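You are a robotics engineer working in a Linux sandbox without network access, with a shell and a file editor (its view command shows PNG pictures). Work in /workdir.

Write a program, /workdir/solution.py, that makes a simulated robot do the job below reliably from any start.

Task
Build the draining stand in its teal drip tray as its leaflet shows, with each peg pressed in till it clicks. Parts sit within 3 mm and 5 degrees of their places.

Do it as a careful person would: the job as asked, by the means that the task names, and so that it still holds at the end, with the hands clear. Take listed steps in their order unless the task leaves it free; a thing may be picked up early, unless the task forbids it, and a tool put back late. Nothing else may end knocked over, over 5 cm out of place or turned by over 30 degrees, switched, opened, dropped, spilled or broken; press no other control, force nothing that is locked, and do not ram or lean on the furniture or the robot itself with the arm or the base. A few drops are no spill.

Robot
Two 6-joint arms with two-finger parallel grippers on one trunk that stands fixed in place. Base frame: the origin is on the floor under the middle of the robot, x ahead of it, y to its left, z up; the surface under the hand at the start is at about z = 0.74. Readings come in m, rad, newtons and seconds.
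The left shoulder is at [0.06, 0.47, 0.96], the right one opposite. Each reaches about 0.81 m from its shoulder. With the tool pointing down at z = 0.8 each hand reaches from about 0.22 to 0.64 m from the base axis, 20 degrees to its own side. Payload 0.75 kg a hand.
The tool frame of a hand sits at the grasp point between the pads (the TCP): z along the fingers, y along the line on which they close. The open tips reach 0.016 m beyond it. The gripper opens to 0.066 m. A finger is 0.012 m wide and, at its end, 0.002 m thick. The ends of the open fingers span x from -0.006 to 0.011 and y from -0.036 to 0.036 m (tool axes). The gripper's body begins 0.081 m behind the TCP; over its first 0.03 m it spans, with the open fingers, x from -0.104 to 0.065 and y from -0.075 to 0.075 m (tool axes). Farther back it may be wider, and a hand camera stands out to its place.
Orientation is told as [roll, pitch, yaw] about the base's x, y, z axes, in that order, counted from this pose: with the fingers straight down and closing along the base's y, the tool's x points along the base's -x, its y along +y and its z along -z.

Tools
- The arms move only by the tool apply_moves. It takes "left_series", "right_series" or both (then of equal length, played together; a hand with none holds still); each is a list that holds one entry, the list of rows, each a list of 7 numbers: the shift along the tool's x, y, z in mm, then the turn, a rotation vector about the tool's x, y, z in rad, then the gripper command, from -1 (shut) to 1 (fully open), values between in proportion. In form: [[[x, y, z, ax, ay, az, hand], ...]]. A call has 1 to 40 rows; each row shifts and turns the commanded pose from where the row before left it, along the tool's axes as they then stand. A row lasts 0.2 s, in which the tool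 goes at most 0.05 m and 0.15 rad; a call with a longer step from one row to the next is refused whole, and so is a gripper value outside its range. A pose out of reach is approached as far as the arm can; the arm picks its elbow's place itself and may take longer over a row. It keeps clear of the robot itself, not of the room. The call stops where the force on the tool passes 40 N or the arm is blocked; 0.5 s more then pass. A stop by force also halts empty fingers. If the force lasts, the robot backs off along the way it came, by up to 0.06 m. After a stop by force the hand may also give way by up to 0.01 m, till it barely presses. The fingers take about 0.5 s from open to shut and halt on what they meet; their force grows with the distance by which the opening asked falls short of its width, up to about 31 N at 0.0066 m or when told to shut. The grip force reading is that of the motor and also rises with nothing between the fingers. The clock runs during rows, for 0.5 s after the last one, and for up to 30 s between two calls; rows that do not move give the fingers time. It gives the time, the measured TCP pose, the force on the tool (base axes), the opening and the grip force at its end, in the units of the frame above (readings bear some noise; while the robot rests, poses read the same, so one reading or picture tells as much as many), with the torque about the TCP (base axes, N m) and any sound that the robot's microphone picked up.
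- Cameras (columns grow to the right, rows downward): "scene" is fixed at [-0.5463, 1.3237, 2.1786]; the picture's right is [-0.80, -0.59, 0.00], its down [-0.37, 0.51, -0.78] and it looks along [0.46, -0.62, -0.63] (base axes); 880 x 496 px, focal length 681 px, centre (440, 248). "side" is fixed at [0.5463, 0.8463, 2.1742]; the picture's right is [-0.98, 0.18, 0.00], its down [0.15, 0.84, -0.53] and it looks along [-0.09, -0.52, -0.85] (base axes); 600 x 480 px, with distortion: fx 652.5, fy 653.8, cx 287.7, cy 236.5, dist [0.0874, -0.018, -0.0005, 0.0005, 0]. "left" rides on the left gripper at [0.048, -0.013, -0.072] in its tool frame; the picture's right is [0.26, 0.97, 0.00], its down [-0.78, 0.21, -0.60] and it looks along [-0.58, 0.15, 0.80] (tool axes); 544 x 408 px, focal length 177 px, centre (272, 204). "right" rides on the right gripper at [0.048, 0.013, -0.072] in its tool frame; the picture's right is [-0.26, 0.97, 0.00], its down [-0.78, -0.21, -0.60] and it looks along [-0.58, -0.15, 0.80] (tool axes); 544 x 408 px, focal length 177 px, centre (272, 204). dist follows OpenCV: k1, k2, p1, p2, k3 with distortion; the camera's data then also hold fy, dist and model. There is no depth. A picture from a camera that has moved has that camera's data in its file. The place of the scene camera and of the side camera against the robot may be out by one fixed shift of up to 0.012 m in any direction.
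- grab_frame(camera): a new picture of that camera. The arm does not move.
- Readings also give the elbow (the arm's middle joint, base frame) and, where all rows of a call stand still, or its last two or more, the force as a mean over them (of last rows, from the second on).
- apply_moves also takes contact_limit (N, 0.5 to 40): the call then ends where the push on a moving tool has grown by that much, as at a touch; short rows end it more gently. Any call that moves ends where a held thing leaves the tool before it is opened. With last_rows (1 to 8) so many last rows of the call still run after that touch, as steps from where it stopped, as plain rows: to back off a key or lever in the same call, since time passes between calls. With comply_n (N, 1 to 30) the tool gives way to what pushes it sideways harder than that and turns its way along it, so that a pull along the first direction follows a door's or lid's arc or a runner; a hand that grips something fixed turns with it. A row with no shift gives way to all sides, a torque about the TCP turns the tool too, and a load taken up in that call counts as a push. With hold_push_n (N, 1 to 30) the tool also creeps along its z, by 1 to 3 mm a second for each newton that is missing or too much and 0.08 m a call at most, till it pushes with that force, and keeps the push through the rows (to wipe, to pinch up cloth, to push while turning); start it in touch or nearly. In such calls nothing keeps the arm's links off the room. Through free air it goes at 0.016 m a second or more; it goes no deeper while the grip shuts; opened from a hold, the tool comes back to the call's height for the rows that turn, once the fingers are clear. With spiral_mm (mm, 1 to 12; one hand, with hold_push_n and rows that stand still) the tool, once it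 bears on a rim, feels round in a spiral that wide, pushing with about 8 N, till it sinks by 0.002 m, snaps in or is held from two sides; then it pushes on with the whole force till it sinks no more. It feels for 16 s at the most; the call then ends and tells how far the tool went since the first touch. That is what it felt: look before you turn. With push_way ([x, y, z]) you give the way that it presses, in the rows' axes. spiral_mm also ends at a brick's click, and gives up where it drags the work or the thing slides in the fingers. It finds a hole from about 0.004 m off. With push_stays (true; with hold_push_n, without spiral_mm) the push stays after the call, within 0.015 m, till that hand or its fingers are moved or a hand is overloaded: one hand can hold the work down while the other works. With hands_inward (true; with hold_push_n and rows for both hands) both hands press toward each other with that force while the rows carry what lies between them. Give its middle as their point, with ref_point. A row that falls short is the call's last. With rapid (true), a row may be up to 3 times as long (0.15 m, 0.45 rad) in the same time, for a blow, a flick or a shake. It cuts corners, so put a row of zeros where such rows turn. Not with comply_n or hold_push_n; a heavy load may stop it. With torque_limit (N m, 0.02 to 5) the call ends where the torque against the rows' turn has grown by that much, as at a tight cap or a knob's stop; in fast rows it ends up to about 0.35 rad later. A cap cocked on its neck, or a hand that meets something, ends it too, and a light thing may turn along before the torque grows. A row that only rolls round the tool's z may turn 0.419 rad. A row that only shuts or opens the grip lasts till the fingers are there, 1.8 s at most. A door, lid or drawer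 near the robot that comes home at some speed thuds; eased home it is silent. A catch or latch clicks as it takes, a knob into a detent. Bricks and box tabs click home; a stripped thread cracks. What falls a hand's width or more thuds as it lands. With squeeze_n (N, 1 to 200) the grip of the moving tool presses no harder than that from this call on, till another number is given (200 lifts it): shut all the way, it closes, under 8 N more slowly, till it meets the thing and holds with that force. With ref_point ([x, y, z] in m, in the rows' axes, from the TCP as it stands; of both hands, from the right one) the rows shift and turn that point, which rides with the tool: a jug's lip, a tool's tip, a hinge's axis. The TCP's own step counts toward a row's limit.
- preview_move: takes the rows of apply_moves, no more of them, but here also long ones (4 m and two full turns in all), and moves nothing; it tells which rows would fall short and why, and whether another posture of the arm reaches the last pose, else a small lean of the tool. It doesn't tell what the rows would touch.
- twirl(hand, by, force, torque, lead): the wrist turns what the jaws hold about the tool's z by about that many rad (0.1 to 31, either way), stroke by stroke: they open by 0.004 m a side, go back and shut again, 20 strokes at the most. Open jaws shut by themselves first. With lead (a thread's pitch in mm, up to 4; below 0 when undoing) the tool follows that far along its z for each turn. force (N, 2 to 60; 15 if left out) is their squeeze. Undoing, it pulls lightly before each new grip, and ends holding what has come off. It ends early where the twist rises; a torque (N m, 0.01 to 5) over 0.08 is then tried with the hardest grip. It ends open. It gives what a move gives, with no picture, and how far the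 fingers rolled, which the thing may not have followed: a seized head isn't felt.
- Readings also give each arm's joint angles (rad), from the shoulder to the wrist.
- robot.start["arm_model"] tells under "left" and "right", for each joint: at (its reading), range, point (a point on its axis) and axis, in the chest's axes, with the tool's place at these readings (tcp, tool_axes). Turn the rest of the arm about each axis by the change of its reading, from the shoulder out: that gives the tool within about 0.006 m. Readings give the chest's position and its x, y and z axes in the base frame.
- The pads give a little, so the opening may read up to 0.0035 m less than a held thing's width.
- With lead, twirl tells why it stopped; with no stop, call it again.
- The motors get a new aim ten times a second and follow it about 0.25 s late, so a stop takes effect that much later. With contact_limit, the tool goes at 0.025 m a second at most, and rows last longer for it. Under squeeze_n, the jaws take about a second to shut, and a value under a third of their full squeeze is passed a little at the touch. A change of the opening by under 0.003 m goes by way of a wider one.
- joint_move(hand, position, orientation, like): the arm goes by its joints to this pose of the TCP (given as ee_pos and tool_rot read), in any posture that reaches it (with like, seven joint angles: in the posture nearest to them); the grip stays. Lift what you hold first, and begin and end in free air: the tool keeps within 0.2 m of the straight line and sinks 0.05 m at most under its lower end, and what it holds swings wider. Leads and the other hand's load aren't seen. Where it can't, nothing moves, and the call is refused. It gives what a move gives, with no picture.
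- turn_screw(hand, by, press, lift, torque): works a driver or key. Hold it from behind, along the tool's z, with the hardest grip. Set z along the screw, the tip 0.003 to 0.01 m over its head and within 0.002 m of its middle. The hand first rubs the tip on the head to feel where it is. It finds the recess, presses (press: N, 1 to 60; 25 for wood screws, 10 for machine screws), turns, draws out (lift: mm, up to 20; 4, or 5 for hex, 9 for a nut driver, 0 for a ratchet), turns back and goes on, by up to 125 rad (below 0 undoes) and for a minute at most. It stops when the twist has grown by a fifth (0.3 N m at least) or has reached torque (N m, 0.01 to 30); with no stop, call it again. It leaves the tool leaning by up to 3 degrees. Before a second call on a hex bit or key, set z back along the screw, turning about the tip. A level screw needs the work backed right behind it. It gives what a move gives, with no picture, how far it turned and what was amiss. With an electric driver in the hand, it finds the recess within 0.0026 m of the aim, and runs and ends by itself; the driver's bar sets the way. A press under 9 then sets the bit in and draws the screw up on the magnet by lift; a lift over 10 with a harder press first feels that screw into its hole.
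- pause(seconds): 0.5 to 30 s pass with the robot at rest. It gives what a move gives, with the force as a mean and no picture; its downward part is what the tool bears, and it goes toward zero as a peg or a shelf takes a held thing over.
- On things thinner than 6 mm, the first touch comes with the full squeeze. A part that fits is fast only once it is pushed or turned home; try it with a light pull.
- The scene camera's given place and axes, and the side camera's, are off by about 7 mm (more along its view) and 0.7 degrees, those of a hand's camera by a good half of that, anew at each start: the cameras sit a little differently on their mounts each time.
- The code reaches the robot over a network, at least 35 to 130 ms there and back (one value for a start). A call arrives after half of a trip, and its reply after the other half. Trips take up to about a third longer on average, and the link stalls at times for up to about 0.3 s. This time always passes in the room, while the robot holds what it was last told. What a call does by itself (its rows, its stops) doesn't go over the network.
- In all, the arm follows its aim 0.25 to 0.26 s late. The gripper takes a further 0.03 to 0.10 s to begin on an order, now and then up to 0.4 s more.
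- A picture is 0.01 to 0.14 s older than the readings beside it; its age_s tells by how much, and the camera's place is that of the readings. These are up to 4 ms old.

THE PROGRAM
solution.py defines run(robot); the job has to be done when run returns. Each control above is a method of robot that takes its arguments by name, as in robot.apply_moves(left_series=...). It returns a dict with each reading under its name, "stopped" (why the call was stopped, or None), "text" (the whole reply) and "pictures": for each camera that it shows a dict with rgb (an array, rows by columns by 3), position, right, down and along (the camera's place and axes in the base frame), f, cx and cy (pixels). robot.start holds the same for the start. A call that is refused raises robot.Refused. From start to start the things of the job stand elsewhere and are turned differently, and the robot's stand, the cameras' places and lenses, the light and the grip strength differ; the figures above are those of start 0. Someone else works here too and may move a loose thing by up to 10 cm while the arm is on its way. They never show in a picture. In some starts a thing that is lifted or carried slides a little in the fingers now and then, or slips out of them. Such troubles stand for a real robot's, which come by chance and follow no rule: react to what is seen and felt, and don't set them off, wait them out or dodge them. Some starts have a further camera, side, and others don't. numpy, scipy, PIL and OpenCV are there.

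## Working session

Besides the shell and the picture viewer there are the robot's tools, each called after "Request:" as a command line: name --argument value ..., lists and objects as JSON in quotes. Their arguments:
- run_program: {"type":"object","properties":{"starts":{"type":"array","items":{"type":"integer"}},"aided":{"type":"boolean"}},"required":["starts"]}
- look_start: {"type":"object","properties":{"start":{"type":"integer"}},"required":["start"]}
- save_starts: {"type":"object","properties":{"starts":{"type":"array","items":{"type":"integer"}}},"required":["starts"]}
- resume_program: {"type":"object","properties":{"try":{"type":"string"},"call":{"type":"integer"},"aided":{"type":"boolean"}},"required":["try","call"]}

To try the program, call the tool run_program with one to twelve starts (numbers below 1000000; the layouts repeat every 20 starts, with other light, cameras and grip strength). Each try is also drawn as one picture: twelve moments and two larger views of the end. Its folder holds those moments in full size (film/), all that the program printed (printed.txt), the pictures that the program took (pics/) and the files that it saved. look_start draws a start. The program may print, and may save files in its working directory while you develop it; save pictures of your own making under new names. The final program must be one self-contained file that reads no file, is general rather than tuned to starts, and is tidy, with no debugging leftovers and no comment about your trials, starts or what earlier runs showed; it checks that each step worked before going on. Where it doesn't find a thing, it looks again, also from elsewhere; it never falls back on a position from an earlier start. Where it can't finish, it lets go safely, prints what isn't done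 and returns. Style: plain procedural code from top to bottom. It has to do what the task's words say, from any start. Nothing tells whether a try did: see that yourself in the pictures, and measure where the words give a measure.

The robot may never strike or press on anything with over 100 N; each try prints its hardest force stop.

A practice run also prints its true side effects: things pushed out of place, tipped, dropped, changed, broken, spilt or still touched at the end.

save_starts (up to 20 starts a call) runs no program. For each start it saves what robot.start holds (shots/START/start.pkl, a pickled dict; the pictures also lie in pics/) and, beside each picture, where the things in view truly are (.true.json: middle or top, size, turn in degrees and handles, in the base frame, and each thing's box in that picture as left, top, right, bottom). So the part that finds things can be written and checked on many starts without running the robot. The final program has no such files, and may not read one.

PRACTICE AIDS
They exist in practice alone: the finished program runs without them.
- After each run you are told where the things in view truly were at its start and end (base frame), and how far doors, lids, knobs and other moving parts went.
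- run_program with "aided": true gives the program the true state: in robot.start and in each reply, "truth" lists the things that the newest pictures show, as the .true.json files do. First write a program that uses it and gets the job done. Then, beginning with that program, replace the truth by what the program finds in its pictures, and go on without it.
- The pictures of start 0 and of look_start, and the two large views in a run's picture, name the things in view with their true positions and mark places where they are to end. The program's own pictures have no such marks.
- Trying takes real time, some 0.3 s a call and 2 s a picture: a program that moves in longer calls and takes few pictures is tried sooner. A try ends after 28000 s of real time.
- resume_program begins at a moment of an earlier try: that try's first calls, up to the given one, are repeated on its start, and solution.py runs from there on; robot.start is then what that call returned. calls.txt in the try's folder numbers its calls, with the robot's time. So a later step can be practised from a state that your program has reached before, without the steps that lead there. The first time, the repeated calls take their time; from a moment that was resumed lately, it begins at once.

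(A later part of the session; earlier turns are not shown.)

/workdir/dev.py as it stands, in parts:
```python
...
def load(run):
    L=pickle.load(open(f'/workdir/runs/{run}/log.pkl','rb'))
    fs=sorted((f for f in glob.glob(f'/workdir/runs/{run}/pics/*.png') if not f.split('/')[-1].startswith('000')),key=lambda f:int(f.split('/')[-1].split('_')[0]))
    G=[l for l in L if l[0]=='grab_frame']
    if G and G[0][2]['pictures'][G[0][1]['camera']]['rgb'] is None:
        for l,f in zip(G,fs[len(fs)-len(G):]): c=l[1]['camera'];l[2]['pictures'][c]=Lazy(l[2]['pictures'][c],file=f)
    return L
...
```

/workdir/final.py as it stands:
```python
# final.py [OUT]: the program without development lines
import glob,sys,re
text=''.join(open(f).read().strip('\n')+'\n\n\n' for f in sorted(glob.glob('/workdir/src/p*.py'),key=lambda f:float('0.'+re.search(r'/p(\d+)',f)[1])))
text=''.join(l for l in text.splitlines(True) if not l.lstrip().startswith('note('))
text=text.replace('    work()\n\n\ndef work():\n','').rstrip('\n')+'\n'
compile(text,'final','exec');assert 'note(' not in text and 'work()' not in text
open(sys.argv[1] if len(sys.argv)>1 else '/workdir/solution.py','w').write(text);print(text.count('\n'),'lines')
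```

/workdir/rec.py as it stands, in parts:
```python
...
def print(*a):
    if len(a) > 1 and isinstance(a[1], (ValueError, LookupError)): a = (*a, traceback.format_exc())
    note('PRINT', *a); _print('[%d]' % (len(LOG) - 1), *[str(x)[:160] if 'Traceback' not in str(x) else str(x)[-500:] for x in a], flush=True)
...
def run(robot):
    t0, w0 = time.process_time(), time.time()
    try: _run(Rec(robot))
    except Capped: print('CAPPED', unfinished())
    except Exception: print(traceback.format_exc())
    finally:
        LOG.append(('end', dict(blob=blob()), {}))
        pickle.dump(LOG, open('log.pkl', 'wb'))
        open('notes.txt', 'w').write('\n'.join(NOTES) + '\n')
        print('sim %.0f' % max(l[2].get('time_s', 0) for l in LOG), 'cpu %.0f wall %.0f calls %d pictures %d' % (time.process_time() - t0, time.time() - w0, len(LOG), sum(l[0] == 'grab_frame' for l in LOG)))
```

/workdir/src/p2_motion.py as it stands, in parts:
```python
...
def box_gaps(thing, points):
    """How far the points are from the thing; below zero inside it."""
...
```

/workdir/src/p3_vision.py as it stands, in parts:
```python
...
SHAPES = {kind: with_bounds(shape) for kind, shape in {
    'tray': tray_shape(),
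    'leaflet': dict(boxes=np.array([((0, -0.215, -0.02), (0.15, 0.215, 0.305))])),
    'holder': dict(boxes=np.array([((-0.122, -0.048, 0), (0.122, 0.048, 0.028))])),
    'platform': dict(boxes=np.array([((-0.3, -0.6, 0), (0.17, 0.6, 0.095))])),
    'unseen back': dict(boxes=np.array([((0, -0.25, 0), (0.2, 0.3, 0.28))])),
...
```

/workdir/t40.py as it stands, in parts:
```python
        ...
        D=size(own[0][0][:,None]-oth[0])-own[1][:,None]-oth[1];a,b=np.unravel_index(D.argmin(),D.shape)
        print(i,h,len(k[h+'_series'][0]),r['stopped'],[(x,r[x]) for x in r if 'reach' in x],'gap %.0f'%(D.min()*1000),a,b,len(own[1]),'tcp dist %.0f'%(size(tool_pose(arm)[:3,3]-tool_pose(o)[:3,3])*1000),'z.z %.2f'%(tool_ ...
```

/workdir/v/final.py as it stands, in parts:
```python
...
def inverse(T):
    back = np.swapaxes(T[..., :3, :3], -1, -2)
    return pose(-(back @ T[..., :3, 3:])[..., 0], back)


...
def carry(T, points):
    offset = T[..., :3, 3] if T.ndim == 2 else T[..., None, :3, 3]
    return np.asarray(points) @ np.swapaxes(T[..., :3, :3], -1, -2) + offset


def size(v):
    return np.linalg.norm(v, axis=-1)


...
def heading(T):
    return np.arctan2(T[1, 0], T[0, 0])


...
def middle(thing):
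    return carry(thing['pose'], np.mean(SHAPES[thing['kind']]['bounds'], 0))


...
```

```bash
cd /workdir && cat > t69.py <<'E'
# the tidied vision code must give the same numbers as the code of run 046
import pickle,glob,numpy as np
def module(text):
    g={'note':lambda *a:None};exec(compile(text,'m','exec'),g);return g
old=module(''.join(open(f).read() for f in sorted(glob.glob('src_046/p*.py'))));new=module(open('v/final.py').read())
def flat(x):
    if isinstance(x,dict): return [v for k in sorted(x) for v in flat(x[k])]
    if isinstance(x,(list,tuple)): return [v for y in x for v in flat(y)]
    return [] if x is None or isinstance(x,str) else list(np.ravel(x))
for s in (1,7):
    st=pickle.load(open(f'shots/{s}/start.pkl','rb'));res=[]
    for g in (old,new):
        for h in g['HANDS']: g['ARMS'][h]=g['new_arm'](st,h)
        g['WORLD'].update(things=[],chance=np.random.default_rng(1),setbacks=0)
        V=[g['make_view'](p,g['ARMS'].get(n)) for n,p in st['pictures'].items()]
        tray=g['spot_tray'](V);H=[v for v in V if 'arm' in v]
        res.append(dict(tray=tray,fit=[g['fit'](tray,[v],(0.04,0.04,0.02,0.08,0.08,0.15),(25,16,10,6,3,2,2)) for v in H],
          strips=g['bright_strips'](V,0.18,(0.02,0.027)),rods=g['rod_axes'](H+H[:1],0.075,[tray]),edges=g['strange_edges'](H[0],[tray]),
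          lying=g['find_lying'](H,['bearer','cup rail','short peg'],[tray]),
          pegs=g['find_standing_pegs'](V,['short peg']*8,[tray],[]),
          post=g['telling_postures'](g['ARMS']['left'],tray,3),grips=[g['GRIPS'][k]['pose'] for k in g['GRIPS']]))
    print(s,{k:(len(flat(res[0][k])),flat(res[0][k])==flat(res[1][k])) for k in res[0]})
E
python3 t69.py
```

```text
1 {'tray': (16, True), 'fit': (108, True), 'strips': (640, True), 'rods': (0, True), 'edges': (443904, True), 'lying': (108, True), 'pegs': (54, True), 'post': (18, True), 'grips': (13904, True)}
7 {'tray': (16, True), 'fit': (108, True), 'strips': (640, True), 'rods': (384, True), 'edges': (443904, True), 'lying': (108, True), 'pegs': (0, True), 'post': (18, True), 'grips': (13904, True)}
```

```bash
cd /workdir && python3 final.py && cp solution.py solution_047.py && cp -r src src_047 && grep -n -E "open\(|pickle|truth|note|STATE" solution.py
```

```text
2182 lines
2015:    """Numbers the pegs row by row toward the long ones, and notes where their holder stands."""
```

Request:
run_program --starts '[172,173,174,175,176,177,178,179,180,181,182,183]'

```text
start 172: the program ran to its end; ended at 1530 s after 687 calls; force stops 0; side effects: none; picture: runs/047_start172/film.png
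truly, at the start (base frame, m): drip tray middle [0.535, -0.038, 0.747], turned -74.0 degrees; cross bearer middle [0.347, 0.157, 0.754], turned -83.0 degrees; cross bearer middle [0.537, 0.177, 0.762], turned 0.0 degrees; plate rail middle [0.536, 0.377, 0.761], turned 0.0 degrees; plate rail middle [0.537, 0.277, 0.761], turned 0.0 degrees; cup rail middle [0.525, 0.337, 0.761], turned 0.0 degrees; short peg middle [0.401, -0.288, 0.793], turned -85.0 degrees; short peg middle [0.405, -0.334, 0.793], turned -85.0 degrees; short peg middle [0.449, -0.284, 0.793], turned -85.0 degrees; short peg middle [0.453, -0.33, 0.793], turned -85.0 degrees; short peg middle [0.497, -0.28, 0.793], turned -85.0 degrees; short peg middle [0.5, -0.326, 0.793], turned -85.0 degrees; short peg middle [0.545, -0.276, 0.793], turned -85.0 degrees; short peg middle [0.548, -0.322, 0.793], turned -85.0 degrees; long peg middle [0.592, -0.272, 0.818], turned -85.0 degrees; long peg middle [0.596, -0.318, 0.818], turned -85.0 degrees
truly, at the end (base frame, m): drip tray middle [0.537, -0.037, 0.747], turned -73.0 degrees; cross bearer middle [0.567, -0.138, 0.759], turned -163.0 degrees; cross bearer middle [0.508, 0.063, 0.759], turned 17.0 degrees; plate rail middle [0.537, -0.038, 0.77], turned -74.0 degrees; plate rail middle [0.478, -0.055, 0.77], turned -73.0 degrees; cup rail middle [0.597, -0.02, 0.77], turned 107.0 degrees; short peg middle [0.519, 0.025, 0.814], turned 13.0 degrees; short peg middle [0.531, -0.017, 0.814], turned 14.0 degrees; short peg middle [0.544, -0.059, 0.814], turned 12.0 degrees; short peg middle [0.556, -0.101, 0.814], turned 15.0 degrees; short peg middle [0.46, 0.008, 0.814], turned 12.0 degrees; short peg middle [0.472, -0.034, 0.814], turned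 26.0 degrees; short peg middle [0.485, -0.077, 0.814], turned 6.0 degrees; short peg middle [0.496, -0.119, 0.815], turned -9.0 degrees; long peg middle [0.611, -0.068, 0.84], turned -38.0 degrees; long peg middle [0.583, 0.028, 0.84], turned -9.0 degrees
The stand is built, and every peg has clicked.

start 173: the program ran to its end; ended at 412 s after 178 calls; force stops 0; side effects: none; picture: runs/047_start173/film.png
truly, at the start (base frame, m): drip tray middle [0.459, -0.043, 0.747], turned -101.0 degrees; cross bearer middle [0.519, 0.248, 0.762], turned 15.0 degrees; cross bearer middle [0.531, 0.199, 0.762], turned 15.0 degrees; plate rail middle [0.459, 0.421, 0.759], turned 4.0 degrees; plate rail middle [0.506, 0.296, 0.761], turned 15.0 degrees; cup rail middle [0.493, 0.345, 0.761], turned 15.0 degrees; short peg middle [0.404, -0.299, 0.793], turned -84.0 degrees; short peg middle [0.409, -0.345, 0.793], turned -84.0 degrees; short peg middle [0.452, -0.294, 0.793], turned -84.0 degrees; short peg middle [0.457, -0.339, 0.793], turned -84.0 degrees; short peg middle [0.5, -0.288, 0.793], turned -84.0 degrees; short peg middle [0.505, -0.334, 0.793], turned -84.0 degrees; short peg middle [0.548, -0.283, 0.793], turned -84.0 degrees; short peg middle [0.553, -0.329, 0.793], turned -84.0 degrees; long peg middle [0.595, -0.278, 0.818], turned -84.0 degrees; long peg middle [0.6, -0.324, 0.818], turned -84.0 degrees
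truly, at the end (base frame, m): drip tray middle [0.459, -0.044, 0.747], turned -101.0 degrees; cross bearer middle [0.533, 0.275, 0.762], turned 15.0 degrees; cross bearer middle [0.479, 0.059, 0.759], turned -11.0 degrees; plate rail middle [0.459, 0.421, 0.759], turned 4.0 degrees; plate rail middle [0.506, 0.296, 0.761], turned 15.0 degrees; cup rail middle [0.493, 0.345, 0.761], turned 15.0 degrees; short peg middle [0.404, -0.299, 0.793], turned -84.0 degrees; short peg middle [0.409, -0.345, 0.793], turned -84.0 degrees; short peg middle [0.452, -0.294, 0.793], turned -84.0 degrees; short peg middle [0.457, -0.339, 0.793], turned -84.0 degrees; short peg middle [0.5, -0.288, 0.793], turned -84.0 degrees; short peg middle [0.505, -0.334, 0.793], turned -84.0 degrees; short peg middle [0.548, -0.283, 0.793], turned -84.0 degrees; short peg middle [0.553, -0.329, 0.793], turned -84.0 degrees; long peg middle [0.595, -0.278, 0.818], turned -84.0 degrees; long peg middle [0.6, -0.324, 0.818], turned -84.0 degrees
Setback: the bearer is not where it was
Setback: no hand can bring a bearer to its place
Setback: no hand can bring a bearer to its place
Setback: no hand can bring a bearer to its place
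Setback: no hand can bring a bearer to its place
Setback: no hand can bring a bearer to its place
Setback: no hand can bring a bearer to its place
Setback: no hand can bring a bearer to its place
Setback: no hand can bring a bearer to its place
Setback: no hand can bring a bearer to its place
Setback: no hand can bring a bearer to its place
Setback: no hand can bring a bearer to its place
Setback: no hand can bring a bearer to its place
Setback: no hand can bring a bearer to its place
Setback: no hand can bring a bearer to its place
Setback: no hand can bring a bearer to its place
Not done: bearer, plate rail, plate rail, cup rail, long peg, long peg, short peg, short peg, short peg, short peg, short peg, short peg, short peg, short peg

start 174: the program ran to its end; ended at 1814 s after 787 calls; force stops 0; side effects: none; picture: runs/047_start174/film.png
truly, at the start (base frame, m): drip tray middle [0.445, -0.094, 0.747], turned 6.0 degrees; cross bearer middle [0.462, 0.199, 0.762], turned 4.0 degrees; cross bearer middle [0.383, 0.1, 0.759], turned 21.0 degrees; plate rail middle [0.461, 0.426, 0.758], turned -40.0 degrees; plate rail middle [0.458, 0.249, 0.761], turned 4.0 degrees; cup rail middle [0.455, 0.299, 0.761], turned 4.0 degrees; short peg middle [0.358, -0.315, 0.793], turned -91.0 degrees; short peg middle [0.358, -0.361, 0.793], turned -91.0 degrees; short peg middle [0.406, -0.316, 0.793], turned -91.0 degrees; short peg middle [0.406, -0.362, 0.793], turned -91.0 degrees; short peg middle [0.454, -0.317, 0.793], turned -91.0 degrees; short peg middle [0.454, -0.363, 0.793], turned -91.0 degrees; short peg middle [0.502, -0.317, 0.793], turned -91.0 degrees; short peg middle [0.502, -0.363, 0.793], turned -91.0 degrees;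 long peg middle [0.55, -0.318, 0.818], turned -91.0 degrees; long peg middle [0.55, -0.364, 0.818], turned -91.0 degrees
truly, at the end (base frame, m): drip tray middle [0.446, -0.093, 0.747], turned 6.0 degrees; cross bearer middle [0.551, -0.083, 0.759], turned -84.0 degrees; cross bearer middle [0.342, -0.104, 0.759], turned -84.0 degrees; plate rail middle [0.446, -0.094, 0.77], turned 6.0 degrees; plate rail middle [0.452, -0.155, 0.77], turned -174.0 degrees; cup rail middle [0.44, -0.032, 0.77], turned -174.0 degrees; short peg middle [0.38, -0.1, 0.814], turned 65.0 degrees; short peg middle [0.424, -0.096, 0.815], turned 97.0 degrees; short peg middle [0.468, -0.092, 0.814], turned 64.0 degrees; short peg middle [0.512, -0.087, 0.814], turned 68.0 degrees; short peg middle [0.518, -0.148, 0.815], turned 11.0 degrees; short peg middle [0.474, -0.153, 0.814], turned 19.0 degrees; short peg middle [0.43, -0.157, 0.814], turned 20.0 degrees; short peg middle [0.385, -0.161, 0.815], turned 172.0 degrees; long peg middle [0.49, -0.027, 0.839], turned 9.0 degrees; long peg middle [0.39, -0.037, 0.84], turned -36.0 degrees
Setback: the tray is not where it was
The stand is built, and every peg has clicked.

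start 175: the program ran to its end; ended at 1453 s after 668 calls; force stops 0; side effects: none; picture: runs/047_start175/film.png
truly, at the start (base frame, m): drip tray middle [0.467, -0.065, 0.747], turned -90.0 degrees; cross bearer middle [0.387, 0.187, 0.762], turned -3.0 degrees; cross bearer middle [0.296, 0.057, 0.758], turned -102.0 degrees; plate rail middle [0.427, 0.412, 0.758], turned 32.0 degrees; plate rail middle [0.457, 0.242, 0.761], turned -1.0 degrees; cup rail middle [0.458, 0.292, 0.761], turned -1.0 degrees; short peg middle [0.358, -0.283, 0.793], turned -90.0 degrees; short peg middle [0.358, -0.329, 0.793], turned -90.0 degrees; short peg middle [0.406, -0.283, 0.793], turned -90.0 degrees; short peg middle [0.406, -0.329, 0.793], turned -90.0 degrees; short peg middle [0.454, -0.283, 0.793], turned -90.0 degrees; short peg middle [0.454, -0.329, 0.793], turned -90.0 degrees; short peg middle [0.502, -0.283, 0.793], turned -90.0 degrees; short peg middle [0.502, -0.329, 0.793], turned -90.0 degrees; long peg middle [0.55, -0.283, 0.818], turned -90.0 degrees; long peg middle [0.55, -0.329, 0.818], turned -90.0 degrees
truly, at the end (base frame, m): drip tray middle [0.467, -0.064, 0.747], turned -90.0 degrees; cross bearer middle [0.466, 0.04, 0.759], turned 1.0 degrees; cross bearer middle [0.468, -0.17, 0.759], turned -179.0 degrees; plate rail middle [0.405, -0.065, 0.77], turned 90.0 degrees; plate rail middle [0.467, -0.065, 0.77], turned -89.0 degrees; cup rail middle [0.529, -0.064, 0.77], turned 91.0 degrees; short peg middle [0.466, 0.001, 0.815], turned 12.0 degrees; short peg middle [0.466, -0.043, 0.815], turned -4.0 degrees; short peg middle [0.466, -0.088, 0.815], turned 2.0 degrees; short peg middle [0.467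, -0.132, 0.815], turned 2.0 degrees; short peg middle [0.405, -0.132, 0.816], turned -23.0 degrees; short peg middle [0.404, -0.088, 0.815], turned -58.0 degrees; short peg middle [0.404, -0.043, 0.815], turned -56.0 degrees; short peg middle [0.404, 0.0, 0.815], turned -93.0 degrees; long peg middle [0.529, -0.114, 0.84], turned -27.0 degrees; long peg middle [0.528, -0.014, 0.84], turned -103.0 degrees
The stand is built, and every peg has clicked.

start 176: the program ran to its end; ended at 1373 s after 623 calls; force stops 0; side effects: none; picture: runs/047_start176/film.png
truly, at the start (base frame, m): drip tray middle [0.447, -0.051, 0.747], turned 123.0 degrees; cross bearer middle [0.427, 0.263, 0.762], turned -5.0 degrees; cross bearer middle [0.422, 0.213, 0.762], turned -5.0 degrees; plate rail middle [0.409, 0.477, 0.758], turned 24.0 degrees; plate rail middle [0.431, 0.313, 0.761], turned -5.0 degrees; cup rail middle [0.436, 0.363, 0.761], turned -5.0 degrees; short peg middle [0.358, -0.313, 0.793], turned -88.0 degrees; short peg middle [0.36, -0.359, 0.793], turned -88.0 degrees; short peg middle [0.406, -0.311, 0.793], turned -88.0 degrees; short peg middle [0.408, -0.357, 0.793], turned -88.0 degrees; short peg middle [0.454, -0.31, 0.793], turned -88.0 degrees; short peg middle [0.456, -0.356, 0.793], turned -88.0 degrees; short peg middle [0.502, -0.308, 0.793], turned -88.0 degrees; short peg middle [0.504, -0.354, 0.793], turned -88.0 degrees; long peg middle [0.55, -0.307, 0.818], turned -88.0 degrees; long peg middle [0.552, -0.353, 0.818], turned -88.0 degrees
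truly, at the end (base frame, m): drip tray middle [0.446, -0.053, 0.747], turned 123.0 degrees; cross bearer middle [0.389, 0.035, 0.759], turned 33.0 degrees; cross bearer middle [0.502, -0.142, 0.759], turned -147.0 degrees; plate rail middle [0.446, -0.053, 0.77], turned 123.0 degrees; plate rail middle [0.394, -0.087, 0.77], turned 123.0 degrees; cup rail middle [0.498, -0.02, 0.77], turned 123.0 degrees; short peg middle [0.481, -0.109, 0.815], turned -3.0 degrees; short peg middle [0.458, -0.072, 0.815], turned -10.0 degrees; short peg middle [0.434, -0.035, 0.815], turned -14.0 degrees; short peg middle [0.41, 0.002, 0.814], turned -15.0 degrees; short peg middle [0.429, -0.143, 0.815], turned -17.0 degrees; short peg middle [0.404, -0.106, 0.815], turned -34.0 degrees; short peg middle [0.381, -0.069, 0.815], turned -33.0 degrees; short peg middle [0.357, -0.032, 0.815], turned -17.0 degrees; long peg middle [0.525, -0.062, 0.84], turned -25.0 degrees; long peg middle [0.471, 0.022, 0.839], turned -10.0 degrees
The stand is built, and every peg has clicked.

start 177: the program ran to its end; ended at 1582 s after 728 calls; force stops 0; side effects: none; picture: runs/047_start177/film.png
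truly, at the start (base frame, m): drip tray middle [0.498, -0.108, 0.747], turned -97.0 degrees; cross bearer middle [0.313, 0.024, 0.754], turned 99.0 degrees; cross bearer middle [0.51, 0.144, 0.762], turned -168.0 degrees; plate rail middle [0.51, 0.379, 0.761], turned 23.0 degrees; plate rail middle [0.468, 0.256, 0.761], turned 13.0 degrees; cup rail middle [0.456, 0.305, 0.761], turned 13.0 degrees; short peg middle [0.355, -0.352, 0.793], turned -86.0 degrees; short peg middle [0.359, -0.397, 0.793], turned -86.0 degrees; short peg middle [0.403, -0.348, 0.793], turned -86.0 degrees; short peg middle [0.407, -0.394, 0.793], turned -86.0 degrees; short peg middle [0.451, -0.344, 0.793], turned -86.0 degrees; short peg middle [0.454, -0.39, 0.793], turned -86.0 degrees; short peg middle [0.499, -0.34, 0.793], turned -86.0 degrees; short peg middle [0.502, -0.386, 0.793], turned -86.0 degrees; long peg middle [0.547, -0.337, 0.818], turned -86.0 degrees; long peg middle [0.55, -0.383, 0.818], turned -86.0 degrees
truly, at the end (base frame, m): drip tray middle [0.498, -0.107, 0.747], turned -97.0 degrees; cross bearer middle [0.484, -0.211, 0.759], turned -7.0 degrees; cross bearer middle [0.51, -0.003, 0.759], turned 173.0 degrees; plate rail middle [0.497, -0.107, 0.77], turned -97.0 degrees; plate rail middle [0.436, -0.1, 0.77], turned -97.0 degrees; cup rail middle [0.559, -0.114, 0.77], turned -97.0 degrees; short peg middle [0.505, -0.041, 0.814], turned 27.0 degrees; short peg middle [0.5, -0.085, 0.814], turned 12.0 degrees; short peg middle [0.494, -0.129, 0.814], turned 3.0 degrees; short peg middle [0.489, -0.172, 0.815], turned 27.0 degrees; short peg middle [0.444, -0.034, 0.814], turned 3.0 degrees; short peg middle [0.438, -0.078, 0.814], turned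 5.0 degrees; short peg middle [0.432, -0.122, 0.815], turned 4.0 degrees; short peg middle [0.427, -0.166, 0.814], turned 5.0 degrees; long peg middle [0.565, -0.065, 0.839], turned 4.0 degrees; long peg middle [0.552, -0.164, 0.839], turned -34.0 degrees
The stand is built, and every peg has clicked.

start 178: the program ran to its end; ended at 1471 s after 668 calls; force stops 0; side effects: none; picture: runs/047_start178/film.png
truly, at the start (base frame, m): drip tray middle [0.458, -0.026, 0.747], turned 29.0 degrees; cross bearer middle [0.455, 0.238, 0.762], turned -2.0 degrees; cross bearer middle [0.453, 0.188, 0.762], turned -2.0 degrees; plate rail middle [0.461, 0.388, 0.761], turned -2.0 degrees; plate rail middle [0.457, 0.288, 0.761], turned -2.0 degrees; cup rail middle [0.509, 0.488, 0.753], turned -12.0 degrees; short peg middle [0.36, -0.288, 0.793], turned -85.0 degrees; short peg middle [0.364, -0.333, 0.793], turned -85.0 degrees; short peg middle [0.407, -0.283, 0.793], turned -85.0 degrees; short peg middle [0.412, -0.329, 0.793], turned -85.0 degrees; short peg middle [0.455, -0.279, 0.793], turned -85.0 degrees; short peg middle [0.459, -0.325, 0.793], turned -85.0 degrees; short peg middle [0.503, -0.274, 0.793], turned -85.0 degrees; short peg middle [0.507, -0.32, 0.793], turned -85.0 degrees; long peg middle [0.551, -0.27, 0.818], turned -85.0 degrees; long peg middle [0.555, -0.316, 0.818], turned -85.0 degrees
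truly, at the end (base frame, m): drip tray middle [0.459, -0.025, 0.747], turned 28.0 degrees; cross bearer middle [0.552, 0.024, 0.759], turned 118.0 degrees; cross bearer middle [0.367, -0.075, 0.759], turned -62.0 degrees; plate rail middle [0.459, -0.026, 0.77], turned 28.0 degrees; plate rail middle [0.488, -0.08, 0.77], turned 28.0 degrees; cup rail middle [0.431, 0.029, 0.77], turned -152.0 degrees; short peg middle [0.401, -0.057, 0.816], turned 62.0 degrees; short peg middle [0.439, -0.036, 0.815], turned 93.0 degrees; short peg middle [0.478, -0.015, 0.815], turned 45.0 degrees; short peg middle [0.517, 0.005, 0.815], turned 60.0 degrees; short peg middle [0.429, -0.112, 0.815], turned 66.0 degrees; short peg middle [0.468, -0.091, 0.815], turned -23.0 degrees; short peg middle [0.507, -0.07, 0.814], turned -23.0 degrees; short peg middle [0.546, -0.05, 0.814], turned -22.0 degrees; long peg middle [0.475, 0.053, 0.84], turned 21.0 degrees; long peg middle [0.387, 0.006, 0.84], turned 33.0 degrees
The stand is built, and every peg has clicked.

start 179: the program ran to its end; ended at 1555 s after 704 calls; force stops 0; side effects: none; picture: runs/047_start179/film.png
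truly, at the start (base frame, m): drip tray middle [0.5, -0.067, 0.747], turned 81.0 degrees; cross bearer middle [0.402, 0.201, 0.762], turned -176.0 degrees; cross bearer middle [0.427, 0.142, 0.762], turned -180.0 degrees; plate rail middle [0.482, 0.344, 0.761], turned -3.0 degrees; plate rail middle [0.477, 0.244, 0.761], turned -3.0 degrees; cup rail middle [0.522, 0.439, 0.753], turned -170.0 degrees; short peg middle [0.368, -0.29, 0.793], turned -93.0 degrees; short peg middle [0.366, -0.336, 0.793], turned -93.0 degrees; short peg middle [0.416, -0.292, 0.793], turned -93.0 degrees; short peg middle [0.414, -0.338, 0.793], turned -93.0 degrees; short peg middle [0.464, -0.294, 0.793], turned -93.0 degrees; short peg middle [0.461, -0.34, 0.793], turned -93.0 degrees; short peg middle [0.512, -0.297, 0.793], turned -93.0 degrees; short peg middle [0.509, -0.343, 0.793], turned -93.0 degrees; long peg middle [0.56, -0.299, 0.818], turned -93.0 degrees; long peg middle [0.557, -0.345, 0.818], turned -93.0 degrees
truly, at the end (base frame, m): drip tray middle [0.502, -0.067, 0.747], turned 81.0 degrees; cross bearer middle [0.485, -0.171, 0.759], turned -8.0 degrees; cross bearer middle [0.517, 0.037, 0.759], turned 172.0 degrees; plate rail middle [0.501, -0.066, 0.77], turned -99.0 degrees; plate rail middle [0.439, -0.058, 0.77], turned -99.0 degrees; cup rail middle [0.563, -0.076, 0.77], turned 81.0 degrees; short peg middle [0.511, -0.001, 0.814], turned 3.0 degrees; short peg middle [0.504, -0.045, 0.814], turned 3.0 degrees; short peg middle [0.497, -0.088, 0.815], turned -18.0 degrees; short peg middle [0.491, -0.132, 0.815], turned 3.0 degrees; short peg middle [0.449, 0.007, 0.814], turned 2.0 degrees; short peg middle [0.442, -0.037, 0.815], turned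 -17.0 degrees; short peg middle [0.435, -0.08, 0.815], turned -18.0 degrees; short peg middle [0.428, -0.124, 0.815], turned -132.0 degrees; long peg middle [0.555, -0.125, 0.84], turned -66.0 degrees; long peg middle [0.57, -0.026, 0.84], turned -146.0 degrees
The stand is built, and every peg has clicked.

start 180: the program ran to its end; ended at 1492 s after 679 calls; force stops 0; side effects: none; picture: runs/047_start180/film.png
truly, at the start (base frame, m): drip tray middle [0.436, -0.051, 0.747], turned -86.0 degrees; cross bearer middle [0.56, 0.228, 0.762], turned -18.0 degrees; cross bearer middle [0.534, 0.152, 0.762], turned 177.0 degrees; plate rail middle [0.46, 0.355, 0.761], turned 0.0 degrees; plate rail middle [0.516, 0.453, 0.753], turned 7.0 degrees; cup rail middle [0.46, 0.305, 0.761], turned 0.0 degrees; short peg middle [0.358, -0.33, 0.793], turned -97.0 degrees; short peg middle [0.352, -0.375, 0.793], turned -97.0 degrees; short peg middle [0.405, -0.335, 0.793], turned -97.0 degrees; short peg middle [0.4, -0.381, 0.793], turned -97.0 degrees; short peg middle [0.453, -0.341, 0.793], turned -97.0 degrees; short peg middle [0.448, -0.386, 0.793], turned -97.0 degrees; short peg middle [0.501, -0.346, 0.793], turned -97.0 degrees; short peg middle [0.495, -0.392, 0.793], turned -97.0 degrees; long peg middle [0.548, -0.352, 0.818], turned -97.0 degrees; long peg middle [0.543, -0.398, 0.818], turned -97.0 degrees
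truly, at the end (base frame, m): drip tray middle [0.435, -0.05, 0.747], turned -86.0 degrees; cross bearer middle [0.427, 0.054, 0.759], turned 4.0 degrees; cross bearer middle [0.442, -0.155, 0.759], turned 4.0 degrees; plate rail middle [0.373, -0.055, 0.77], turned 94.0 degrees; plate rail middle [0.435, -0.051, 0.77], turned 94.0 degrees; cup rail middle [0.497, -0.046, 0.77], turned -86.0 degrees; short peg middle [0.44, -0.117, 0.815], turned -22.0 degrees; short peg middle [0.437, -0.073, 0.815], turned -34.0 degrees; short peg middle [0.434, -0.029, 0.814], turned -31.0 degrees; short peg middle [0.43, 0.015, 0.814], turned 10.0 degrees; short peg middle [0.378, -0.121, 0.814], turned -31.0 degrees; short peg middle [0.374, -0.077, 0.815], turned -46.0 degrees; short peg middle [0.371, -0.034, 0.815], turned -47.0 degrees; short peg middle [0.368, 0.01, 0.815], turned 29.0 degrees; long peg middle [0.493, 0.004, 0.84], turned -7.0 degrees; long peg middle [0.501, -0.096, 0.839], turned -19.0 degrees
The stand is built, and every peg has clicked.

start 181: the program ran to its end; ended at 1531 s after 675 calls; force stops 0; side effects: none; picture: runs/047_start181/film.png
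truly, at the start (base frame, m): drip tray middle [0.399, -0.001, 0.747], turned 93.0 degrees; cross bearer middle [0.435, 0.245, 0.762], turned 4.0 degrees; cross bearer middle [0.554, -0.019, 0.754], turned 86.0 degrees; plate rail middle [0.463, 0.456, 0.75], turned 14.0 degrees; plate rail middle [0.431, 0.295, 0.761], turned 4.0 degrees; cup rail middle [0.428, 0.345, 0.761], turned 4.0 degrees; short peg middle [0.318, -0.262, 0.793], turned -106.0 degrees; short peg middle [0.305, -0.306, 0.793], turned -106.0 degrees; short peg middle [0.364, -0.275, 0.793], turned -106.0 degrees; short peg middle [0.351, -0.32, 0.793], turned -106.0 degrees; short peg middle [0.41, -0.289, 0.793], turned -106.0 degrees; short peg middle [0.397, -0.333, 0.793], turned -106.0 degrees; short peg middle [0.456, -0.302, 0.793], turned -106.0 degrees; short peg middle [0.444, -0.346, 0.793], turned -106.0 degrees; long peg middle [0.502, -0.316, 0.818], turned -106.0 degrees; long peg middle [0.49, -0.36, 0.818], turned -106.0 degrees
truly, at the end (base frame, m): drip tray middle [0.399, 0.0, 0.747], turned 93.0 degrees; cross bearer middle [0.393, 0.104, 0.759], turned 3.0 degrees; cross bearer middle [0.403, -0.106, 0.759], turned 3.0 degrees; plate rail middle [0.398, -0.001, 0.77], turned -87.0 degrees; plate rail middle [0.336, -0.005, 0.77], turned 93.0 degrees; cup rail middle [0.46, 0.003, 0.77], turned 93.0 degrees; short peg middle [0.395, 0.065, 0.814], turned -7.0 degrees; short peg middle [0.397, 0.021, 0.814], turned -1.0 degrees; short peg middle [0.399, -0.023, 0.815], turned -6.0 degrees; short peg middle [0.401, -0.067, 0.815], turned -8.0 degrees; short peg middle [0.339, -0.071, 0.815], turned -35.0 degrees; short peg middle [0.336, -0.027, 0.815], turned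 -62.0 degrees; short peg middle [0.335, 0.017, 0.814], turned 12.0 degrees; short peg middle [0.333, 0.061, 0.814], turned 45.0 degrees; long peg middle [0.462, -0.047, 0.84], turned -19.0 degrees; long peg middle [0.458, 0.052, 0.84], turned -8.0 degrees
The stand is built, and every peg has clicked.

start 182: the program ran to its end; ended at 1399 s after 625 calls; force stops 0; side effects: none; picture: runs/047_start182/film.png
truly, at the start (base frame, m): drip tray middle [0.475, -0.016, 0.747], turned -84.0 degrees; cross bearer middle [0.314, 0.073, 0.754], turned -96.0 degrees; cross bearer middle [0.455, 0.214, 0.762], turned -3.0 degrees; plate rail middle [0.505, 0.442, 0.759], turned -169.0 degrees; plate rail middle [0.46, 0.314, 0.761], turned -3.0 degrees; cup rail middle [0.462, 0.363, 0.761], turned -3.0 degrees; short peg middle [0.35, -0.279, 0.793], turned -82.0 degrees; short peg middle [0.357, -0.324, 0.793], turned -82.0 degrees; short peg middle [0.398, -0.272, 0.793], turned -82.0 degrees; short peg middle [0.405, -0.317, 0.793], turned -82.0 degrees; short peg middle [0.445, -0.265, 0.793], turned -82.0 degrees; short peg middle [0.452, -0.31, 0.793], turned -82.0 degrees; short peg middle [0.493, -0.258, 0.793], turned -82.0 degrees; short peg middle [0.5, -0.303, 0.793], turned -82.0 degrees; long peg middle [0.54, -0.251, 0.818], turned -82.0 degrees; long peg middle [0.547, -0.296, 0.818], turned -82.0 degrees
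truly, at the end (base frame, m): drip tray middle [0.473, -0.014, 0.747], turned -84.0 degrees; cross bearer middle [0.483, -0.119, 0.759], turned -174.0 degrees; cross bearer middle [0.462, 0.09, 0.759], turned 6.0 degrees; plate rail middle [0.472, -0.015, 0.77], turned -84.0 degrees; plate rail middle [0.411, -0.021, 0.77], turned 96.0 degrees; cup rail middle [0.535, -0.008, 0.77], turned 96.0 degrees; short peg middle [0.466, 0.05, 0.814], turned 36.0 degrees; short peg middle [0.47, 0.007, 0.814], turned 33.0 degrees; short peg middle [0.475, -0.037, 0.814], turned 14.0 degrees; short peg middle [0.479, -0.081, 0.814], turned 16.0 degrees; short peg middle [0.418, -0.087, 0.815], turned -30.0 degrees; short peg middle [0.414, -0.044, 0.815], turned -46.0 degrees; short peg middle [0.408, 0.001, 0.815], turned -48.0 degrees; short peg middle [0.404, 0.044, 0.814], turned 30.0 degrees; long peg middle [0.54, -0.058, 0.839], turned -50.0 degrees; long peg middle [0.529, 0.042, 0.839], turned -17.0 degrees
The stand is built, and every peg has clicked.

start 183: the program ran to its end; ended at 1540 s after 695 calls; force stops 0; side effects: none; picture: runs/047_start183/film.png
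truly, at the start (base frame, m): drip tray middle [0.459, -0.1, 0.747], turned -23.0 degrees; cross bearer middle [0.433, 0.188, 0.762], turned 3.0 degrees; cross bearer middle [0.436, 0.138, 0.762], turned 3.0 degrees; plate rail middle [0.491, 0.423, 0.753], turned -166.0 degrees; plate rail middle [0.43, 0.238, 0.761], turned 3.0 degrees; cup rail middle [0.427, 0.288, 0.761], turned 3.0 degrees; short peg middle [0.36, -0.366, 0.793], turned -88.0 degrees; short peg middle [0.362, -0.412, 0.793], turned -88.0 degrees; short peg middle [0.408, -0.364, 0.793], turned -88.0 degrees; short peg middle [0.41, -0.41, 0.793], turned -88.0 degrees; short peg middle [0.456, -0.362, 0.793], turned -88.0 degrees; short peg middle [0.458, -0.408, 0.793], turned -88.0 degrees; short peg middle [0.504, -0.36, 0.793], turned -88.0 degrees; short peg middle [0.506, -0.406, 0.793], turned -88.0 degrees; long peg middle [0.552, -0.358, 0.818], turned -88.0 degrees; long peg middle [0.554, -0.404, 0.818], turned -88.0 degrees
truly, at the end (base frame, m): drip tray middle [0.458, -0.101, 0.747], turned -23.0 degrees; cross bearer middle [0.554, -0.143, 0.759], turned -113.0 degrees; cross bearer middle [0.361, -0.06, 0.759], turned -113.0 degrees; plate rail middle [0.458, -0.102, 0.77], turned -23.0 degrees; plate rail middle [0.433, -0.159, 0.77], turned 157.0 degrees; cup rail middle [0.482, -0.044, 0.77], turned 157.0 degrees; short peg middle [0.397, -0.076, 0.815], turned 70.0 degrees; short peg middle [0.438, -0.093, 0.815], turned 84.0 degrees; short peg middle [0.478, -0.11, 0.815], turned 85.0 degrees; short peg middle [0.519, -0.128, 0.815], turned 70.0 degrees; short peg middle [0.493, -0.185, 0.815], turned 32.0 degrees; short peg middle [0.453, -0.167, 0.814], turned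 19.0 degrees; short peg middle [0.413, -0.15, 0.814], turned -101.0 degrees; short peg middle [0.371, -0.132, 0.815], turned 123.0 degrees; long peg middle [0.528, -0.064, 0.84], turned 17.0 degrees; long peg middle [0.436, -0.025, 0.839], turned -80.0 degrees
Setback: a long peg is not seen in its place
The stand is built, and every peg has clicked.
```

```bash
cd /workdir && cat > t70.py <<'E'
# bars that were found elsewhere after 'not where it was'
from dev import *
import re,os
for f in sorted(glob.glob('runs/04[0-6]_*/notes.txt')):
    N=[l for l in open(f).read().split('\n') if re.match(r'\[\d+\]',l)]
    ev=[(i,l) for i,l in enumerate(N) if re.search('(rail|bearer) is not where it was',l)]
    if not ev: continue
    L=pickle.load(open(f.replace('notes.txt','log.pkl'),'rb'))
    def W(i):
        b=L[min(i,len(L)-1)][1]['blob'];return pickle.loads(zlib.decompress(b) if b[0]==0x78 else b)[1]
    for i,l in ev:
        c=int(re.match(r'\[(\d+)',l)[1]);nx=[m for m in N[i:] if 'FOUND' in m]
        lost=W(c+1)['lost']
        if not nx or not lost: continue
        c2=int(re.match(r'\[(\d+)',nx[0])[1]);w=W(c2+1);new=w['things'][-1];old=lost[0]
        if new['kind']!=old['kind']: continue
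        d=carry(inverse(old['pose']),middle(new))*1000
        P=carry(new['pose'],SHAPES[new['kind']]['edges'][:,:3])
        g=min((box_gaps(o,P).min(),o['kind']) for o in w['things'] if o is not new)
        print(f[5:17],c,new['kind'],'from',middle(old)[:2]*1000,'to',middle(new)*1000,'local',d,'dist %.0f'%size(d),'turn %.0f'%((np.degrees(heading(new['pose'])-heading(old['pose']))+90)%180-90),'gap %.0f %s'%(g[0]*1000,g[1]))
E
python3 t70.py
```

```text
042_start59/ 238 cup rail from [526.  432.9] to [611.07 391.17 753.56] local [ 77.59 -54.39   0.99] dist 95 turn -1 gap 240 leaflet
043_start65/ 203 bearer from [399.21  23.22] to [394.88  27.65 787.06] local [-2.14  5.48 26.02] dist 27 turn -1 gap 7 bearer
043_start76/ 90 bearer from [419.97 214.17] to [444.8  231.13 762.77] local [-23.3  -19.01   0.31] dist 30 turn 1 gap 10 bearer
043_start76/ 219 bearer from [388.31  38.16] to [389.3   37.82 788.09] local [-1.35  0.86 28.25] dist 28 turn 2 gap 1 bearer
043_start78/ 235 cup rail from [504.58 489.35] to [425.03 464.87 753.43] local [72.72 40.5  -0.26] dist 83 turn 0 gap 123 platform
044_start124 94 bearer from [306.   -69.43] to [ 310.7  -138.34  753.25] local [-67.96  12.36  -0.88] dist 69 turn 0 gap 58 tray
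044_start135 93 bearer from [296.63  60.95] to [310.57   2.74 753.02] local [-54.43 -25.35  -2.98] dist 60 turn 2 gap 26 tray
045_start142 116 bearer from [454.23 216.69] to [512.31 237.55 762.97] local [-57.08 -23.45  -0.07] dist 62 turn 0 gap 47 leaflet
045_start148 465 plate rail from [ 452.6  -114.83] to [ 452.22 -114.21  775.67] local [-0.31  0.7  -0.19] dist 1 turn 0 gap -8 bearer
046_start160 180 plate rail from [464.01 350.88] to [493.85 351.03 762.09] local [29.84  0.34  0.52] dist 30 turn 0 gap 30 cup rail
046_start161 233 plate rail from [466.47 451.64] to [508.19 484.03 751.44] local [48.13 -0.32 21.76] dist 53 turn 0 gap 92 cup rail
```

```bash
cd /workdir && ls runs/047_start173/pics | tail -12 | tr '\n' ' '; python3 - <<'E'
import cv2,glob,numpy as np
fs=sorted(glob.glob('/workdir/runs/047_start173/pics/*.png'),key=lambda f:int(f.split('/')[-1].split('_')[0]))[-8:][:6]
ims=[cv2.imread(f)[::-1,::-1] for f in fs]
cv2.imwrite('/workdir/v/a.png',np.vstack([np.hstack(ims[:3]),np.hstack(ims[3:])]))
E
```

```text
167_left.json 167_left.png 169_left.json 169_left.png 171_left.json 171_left.png 175_right.json 175_right.png 177_right.json 177_right.png 179_right.json 179_right.png 
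```

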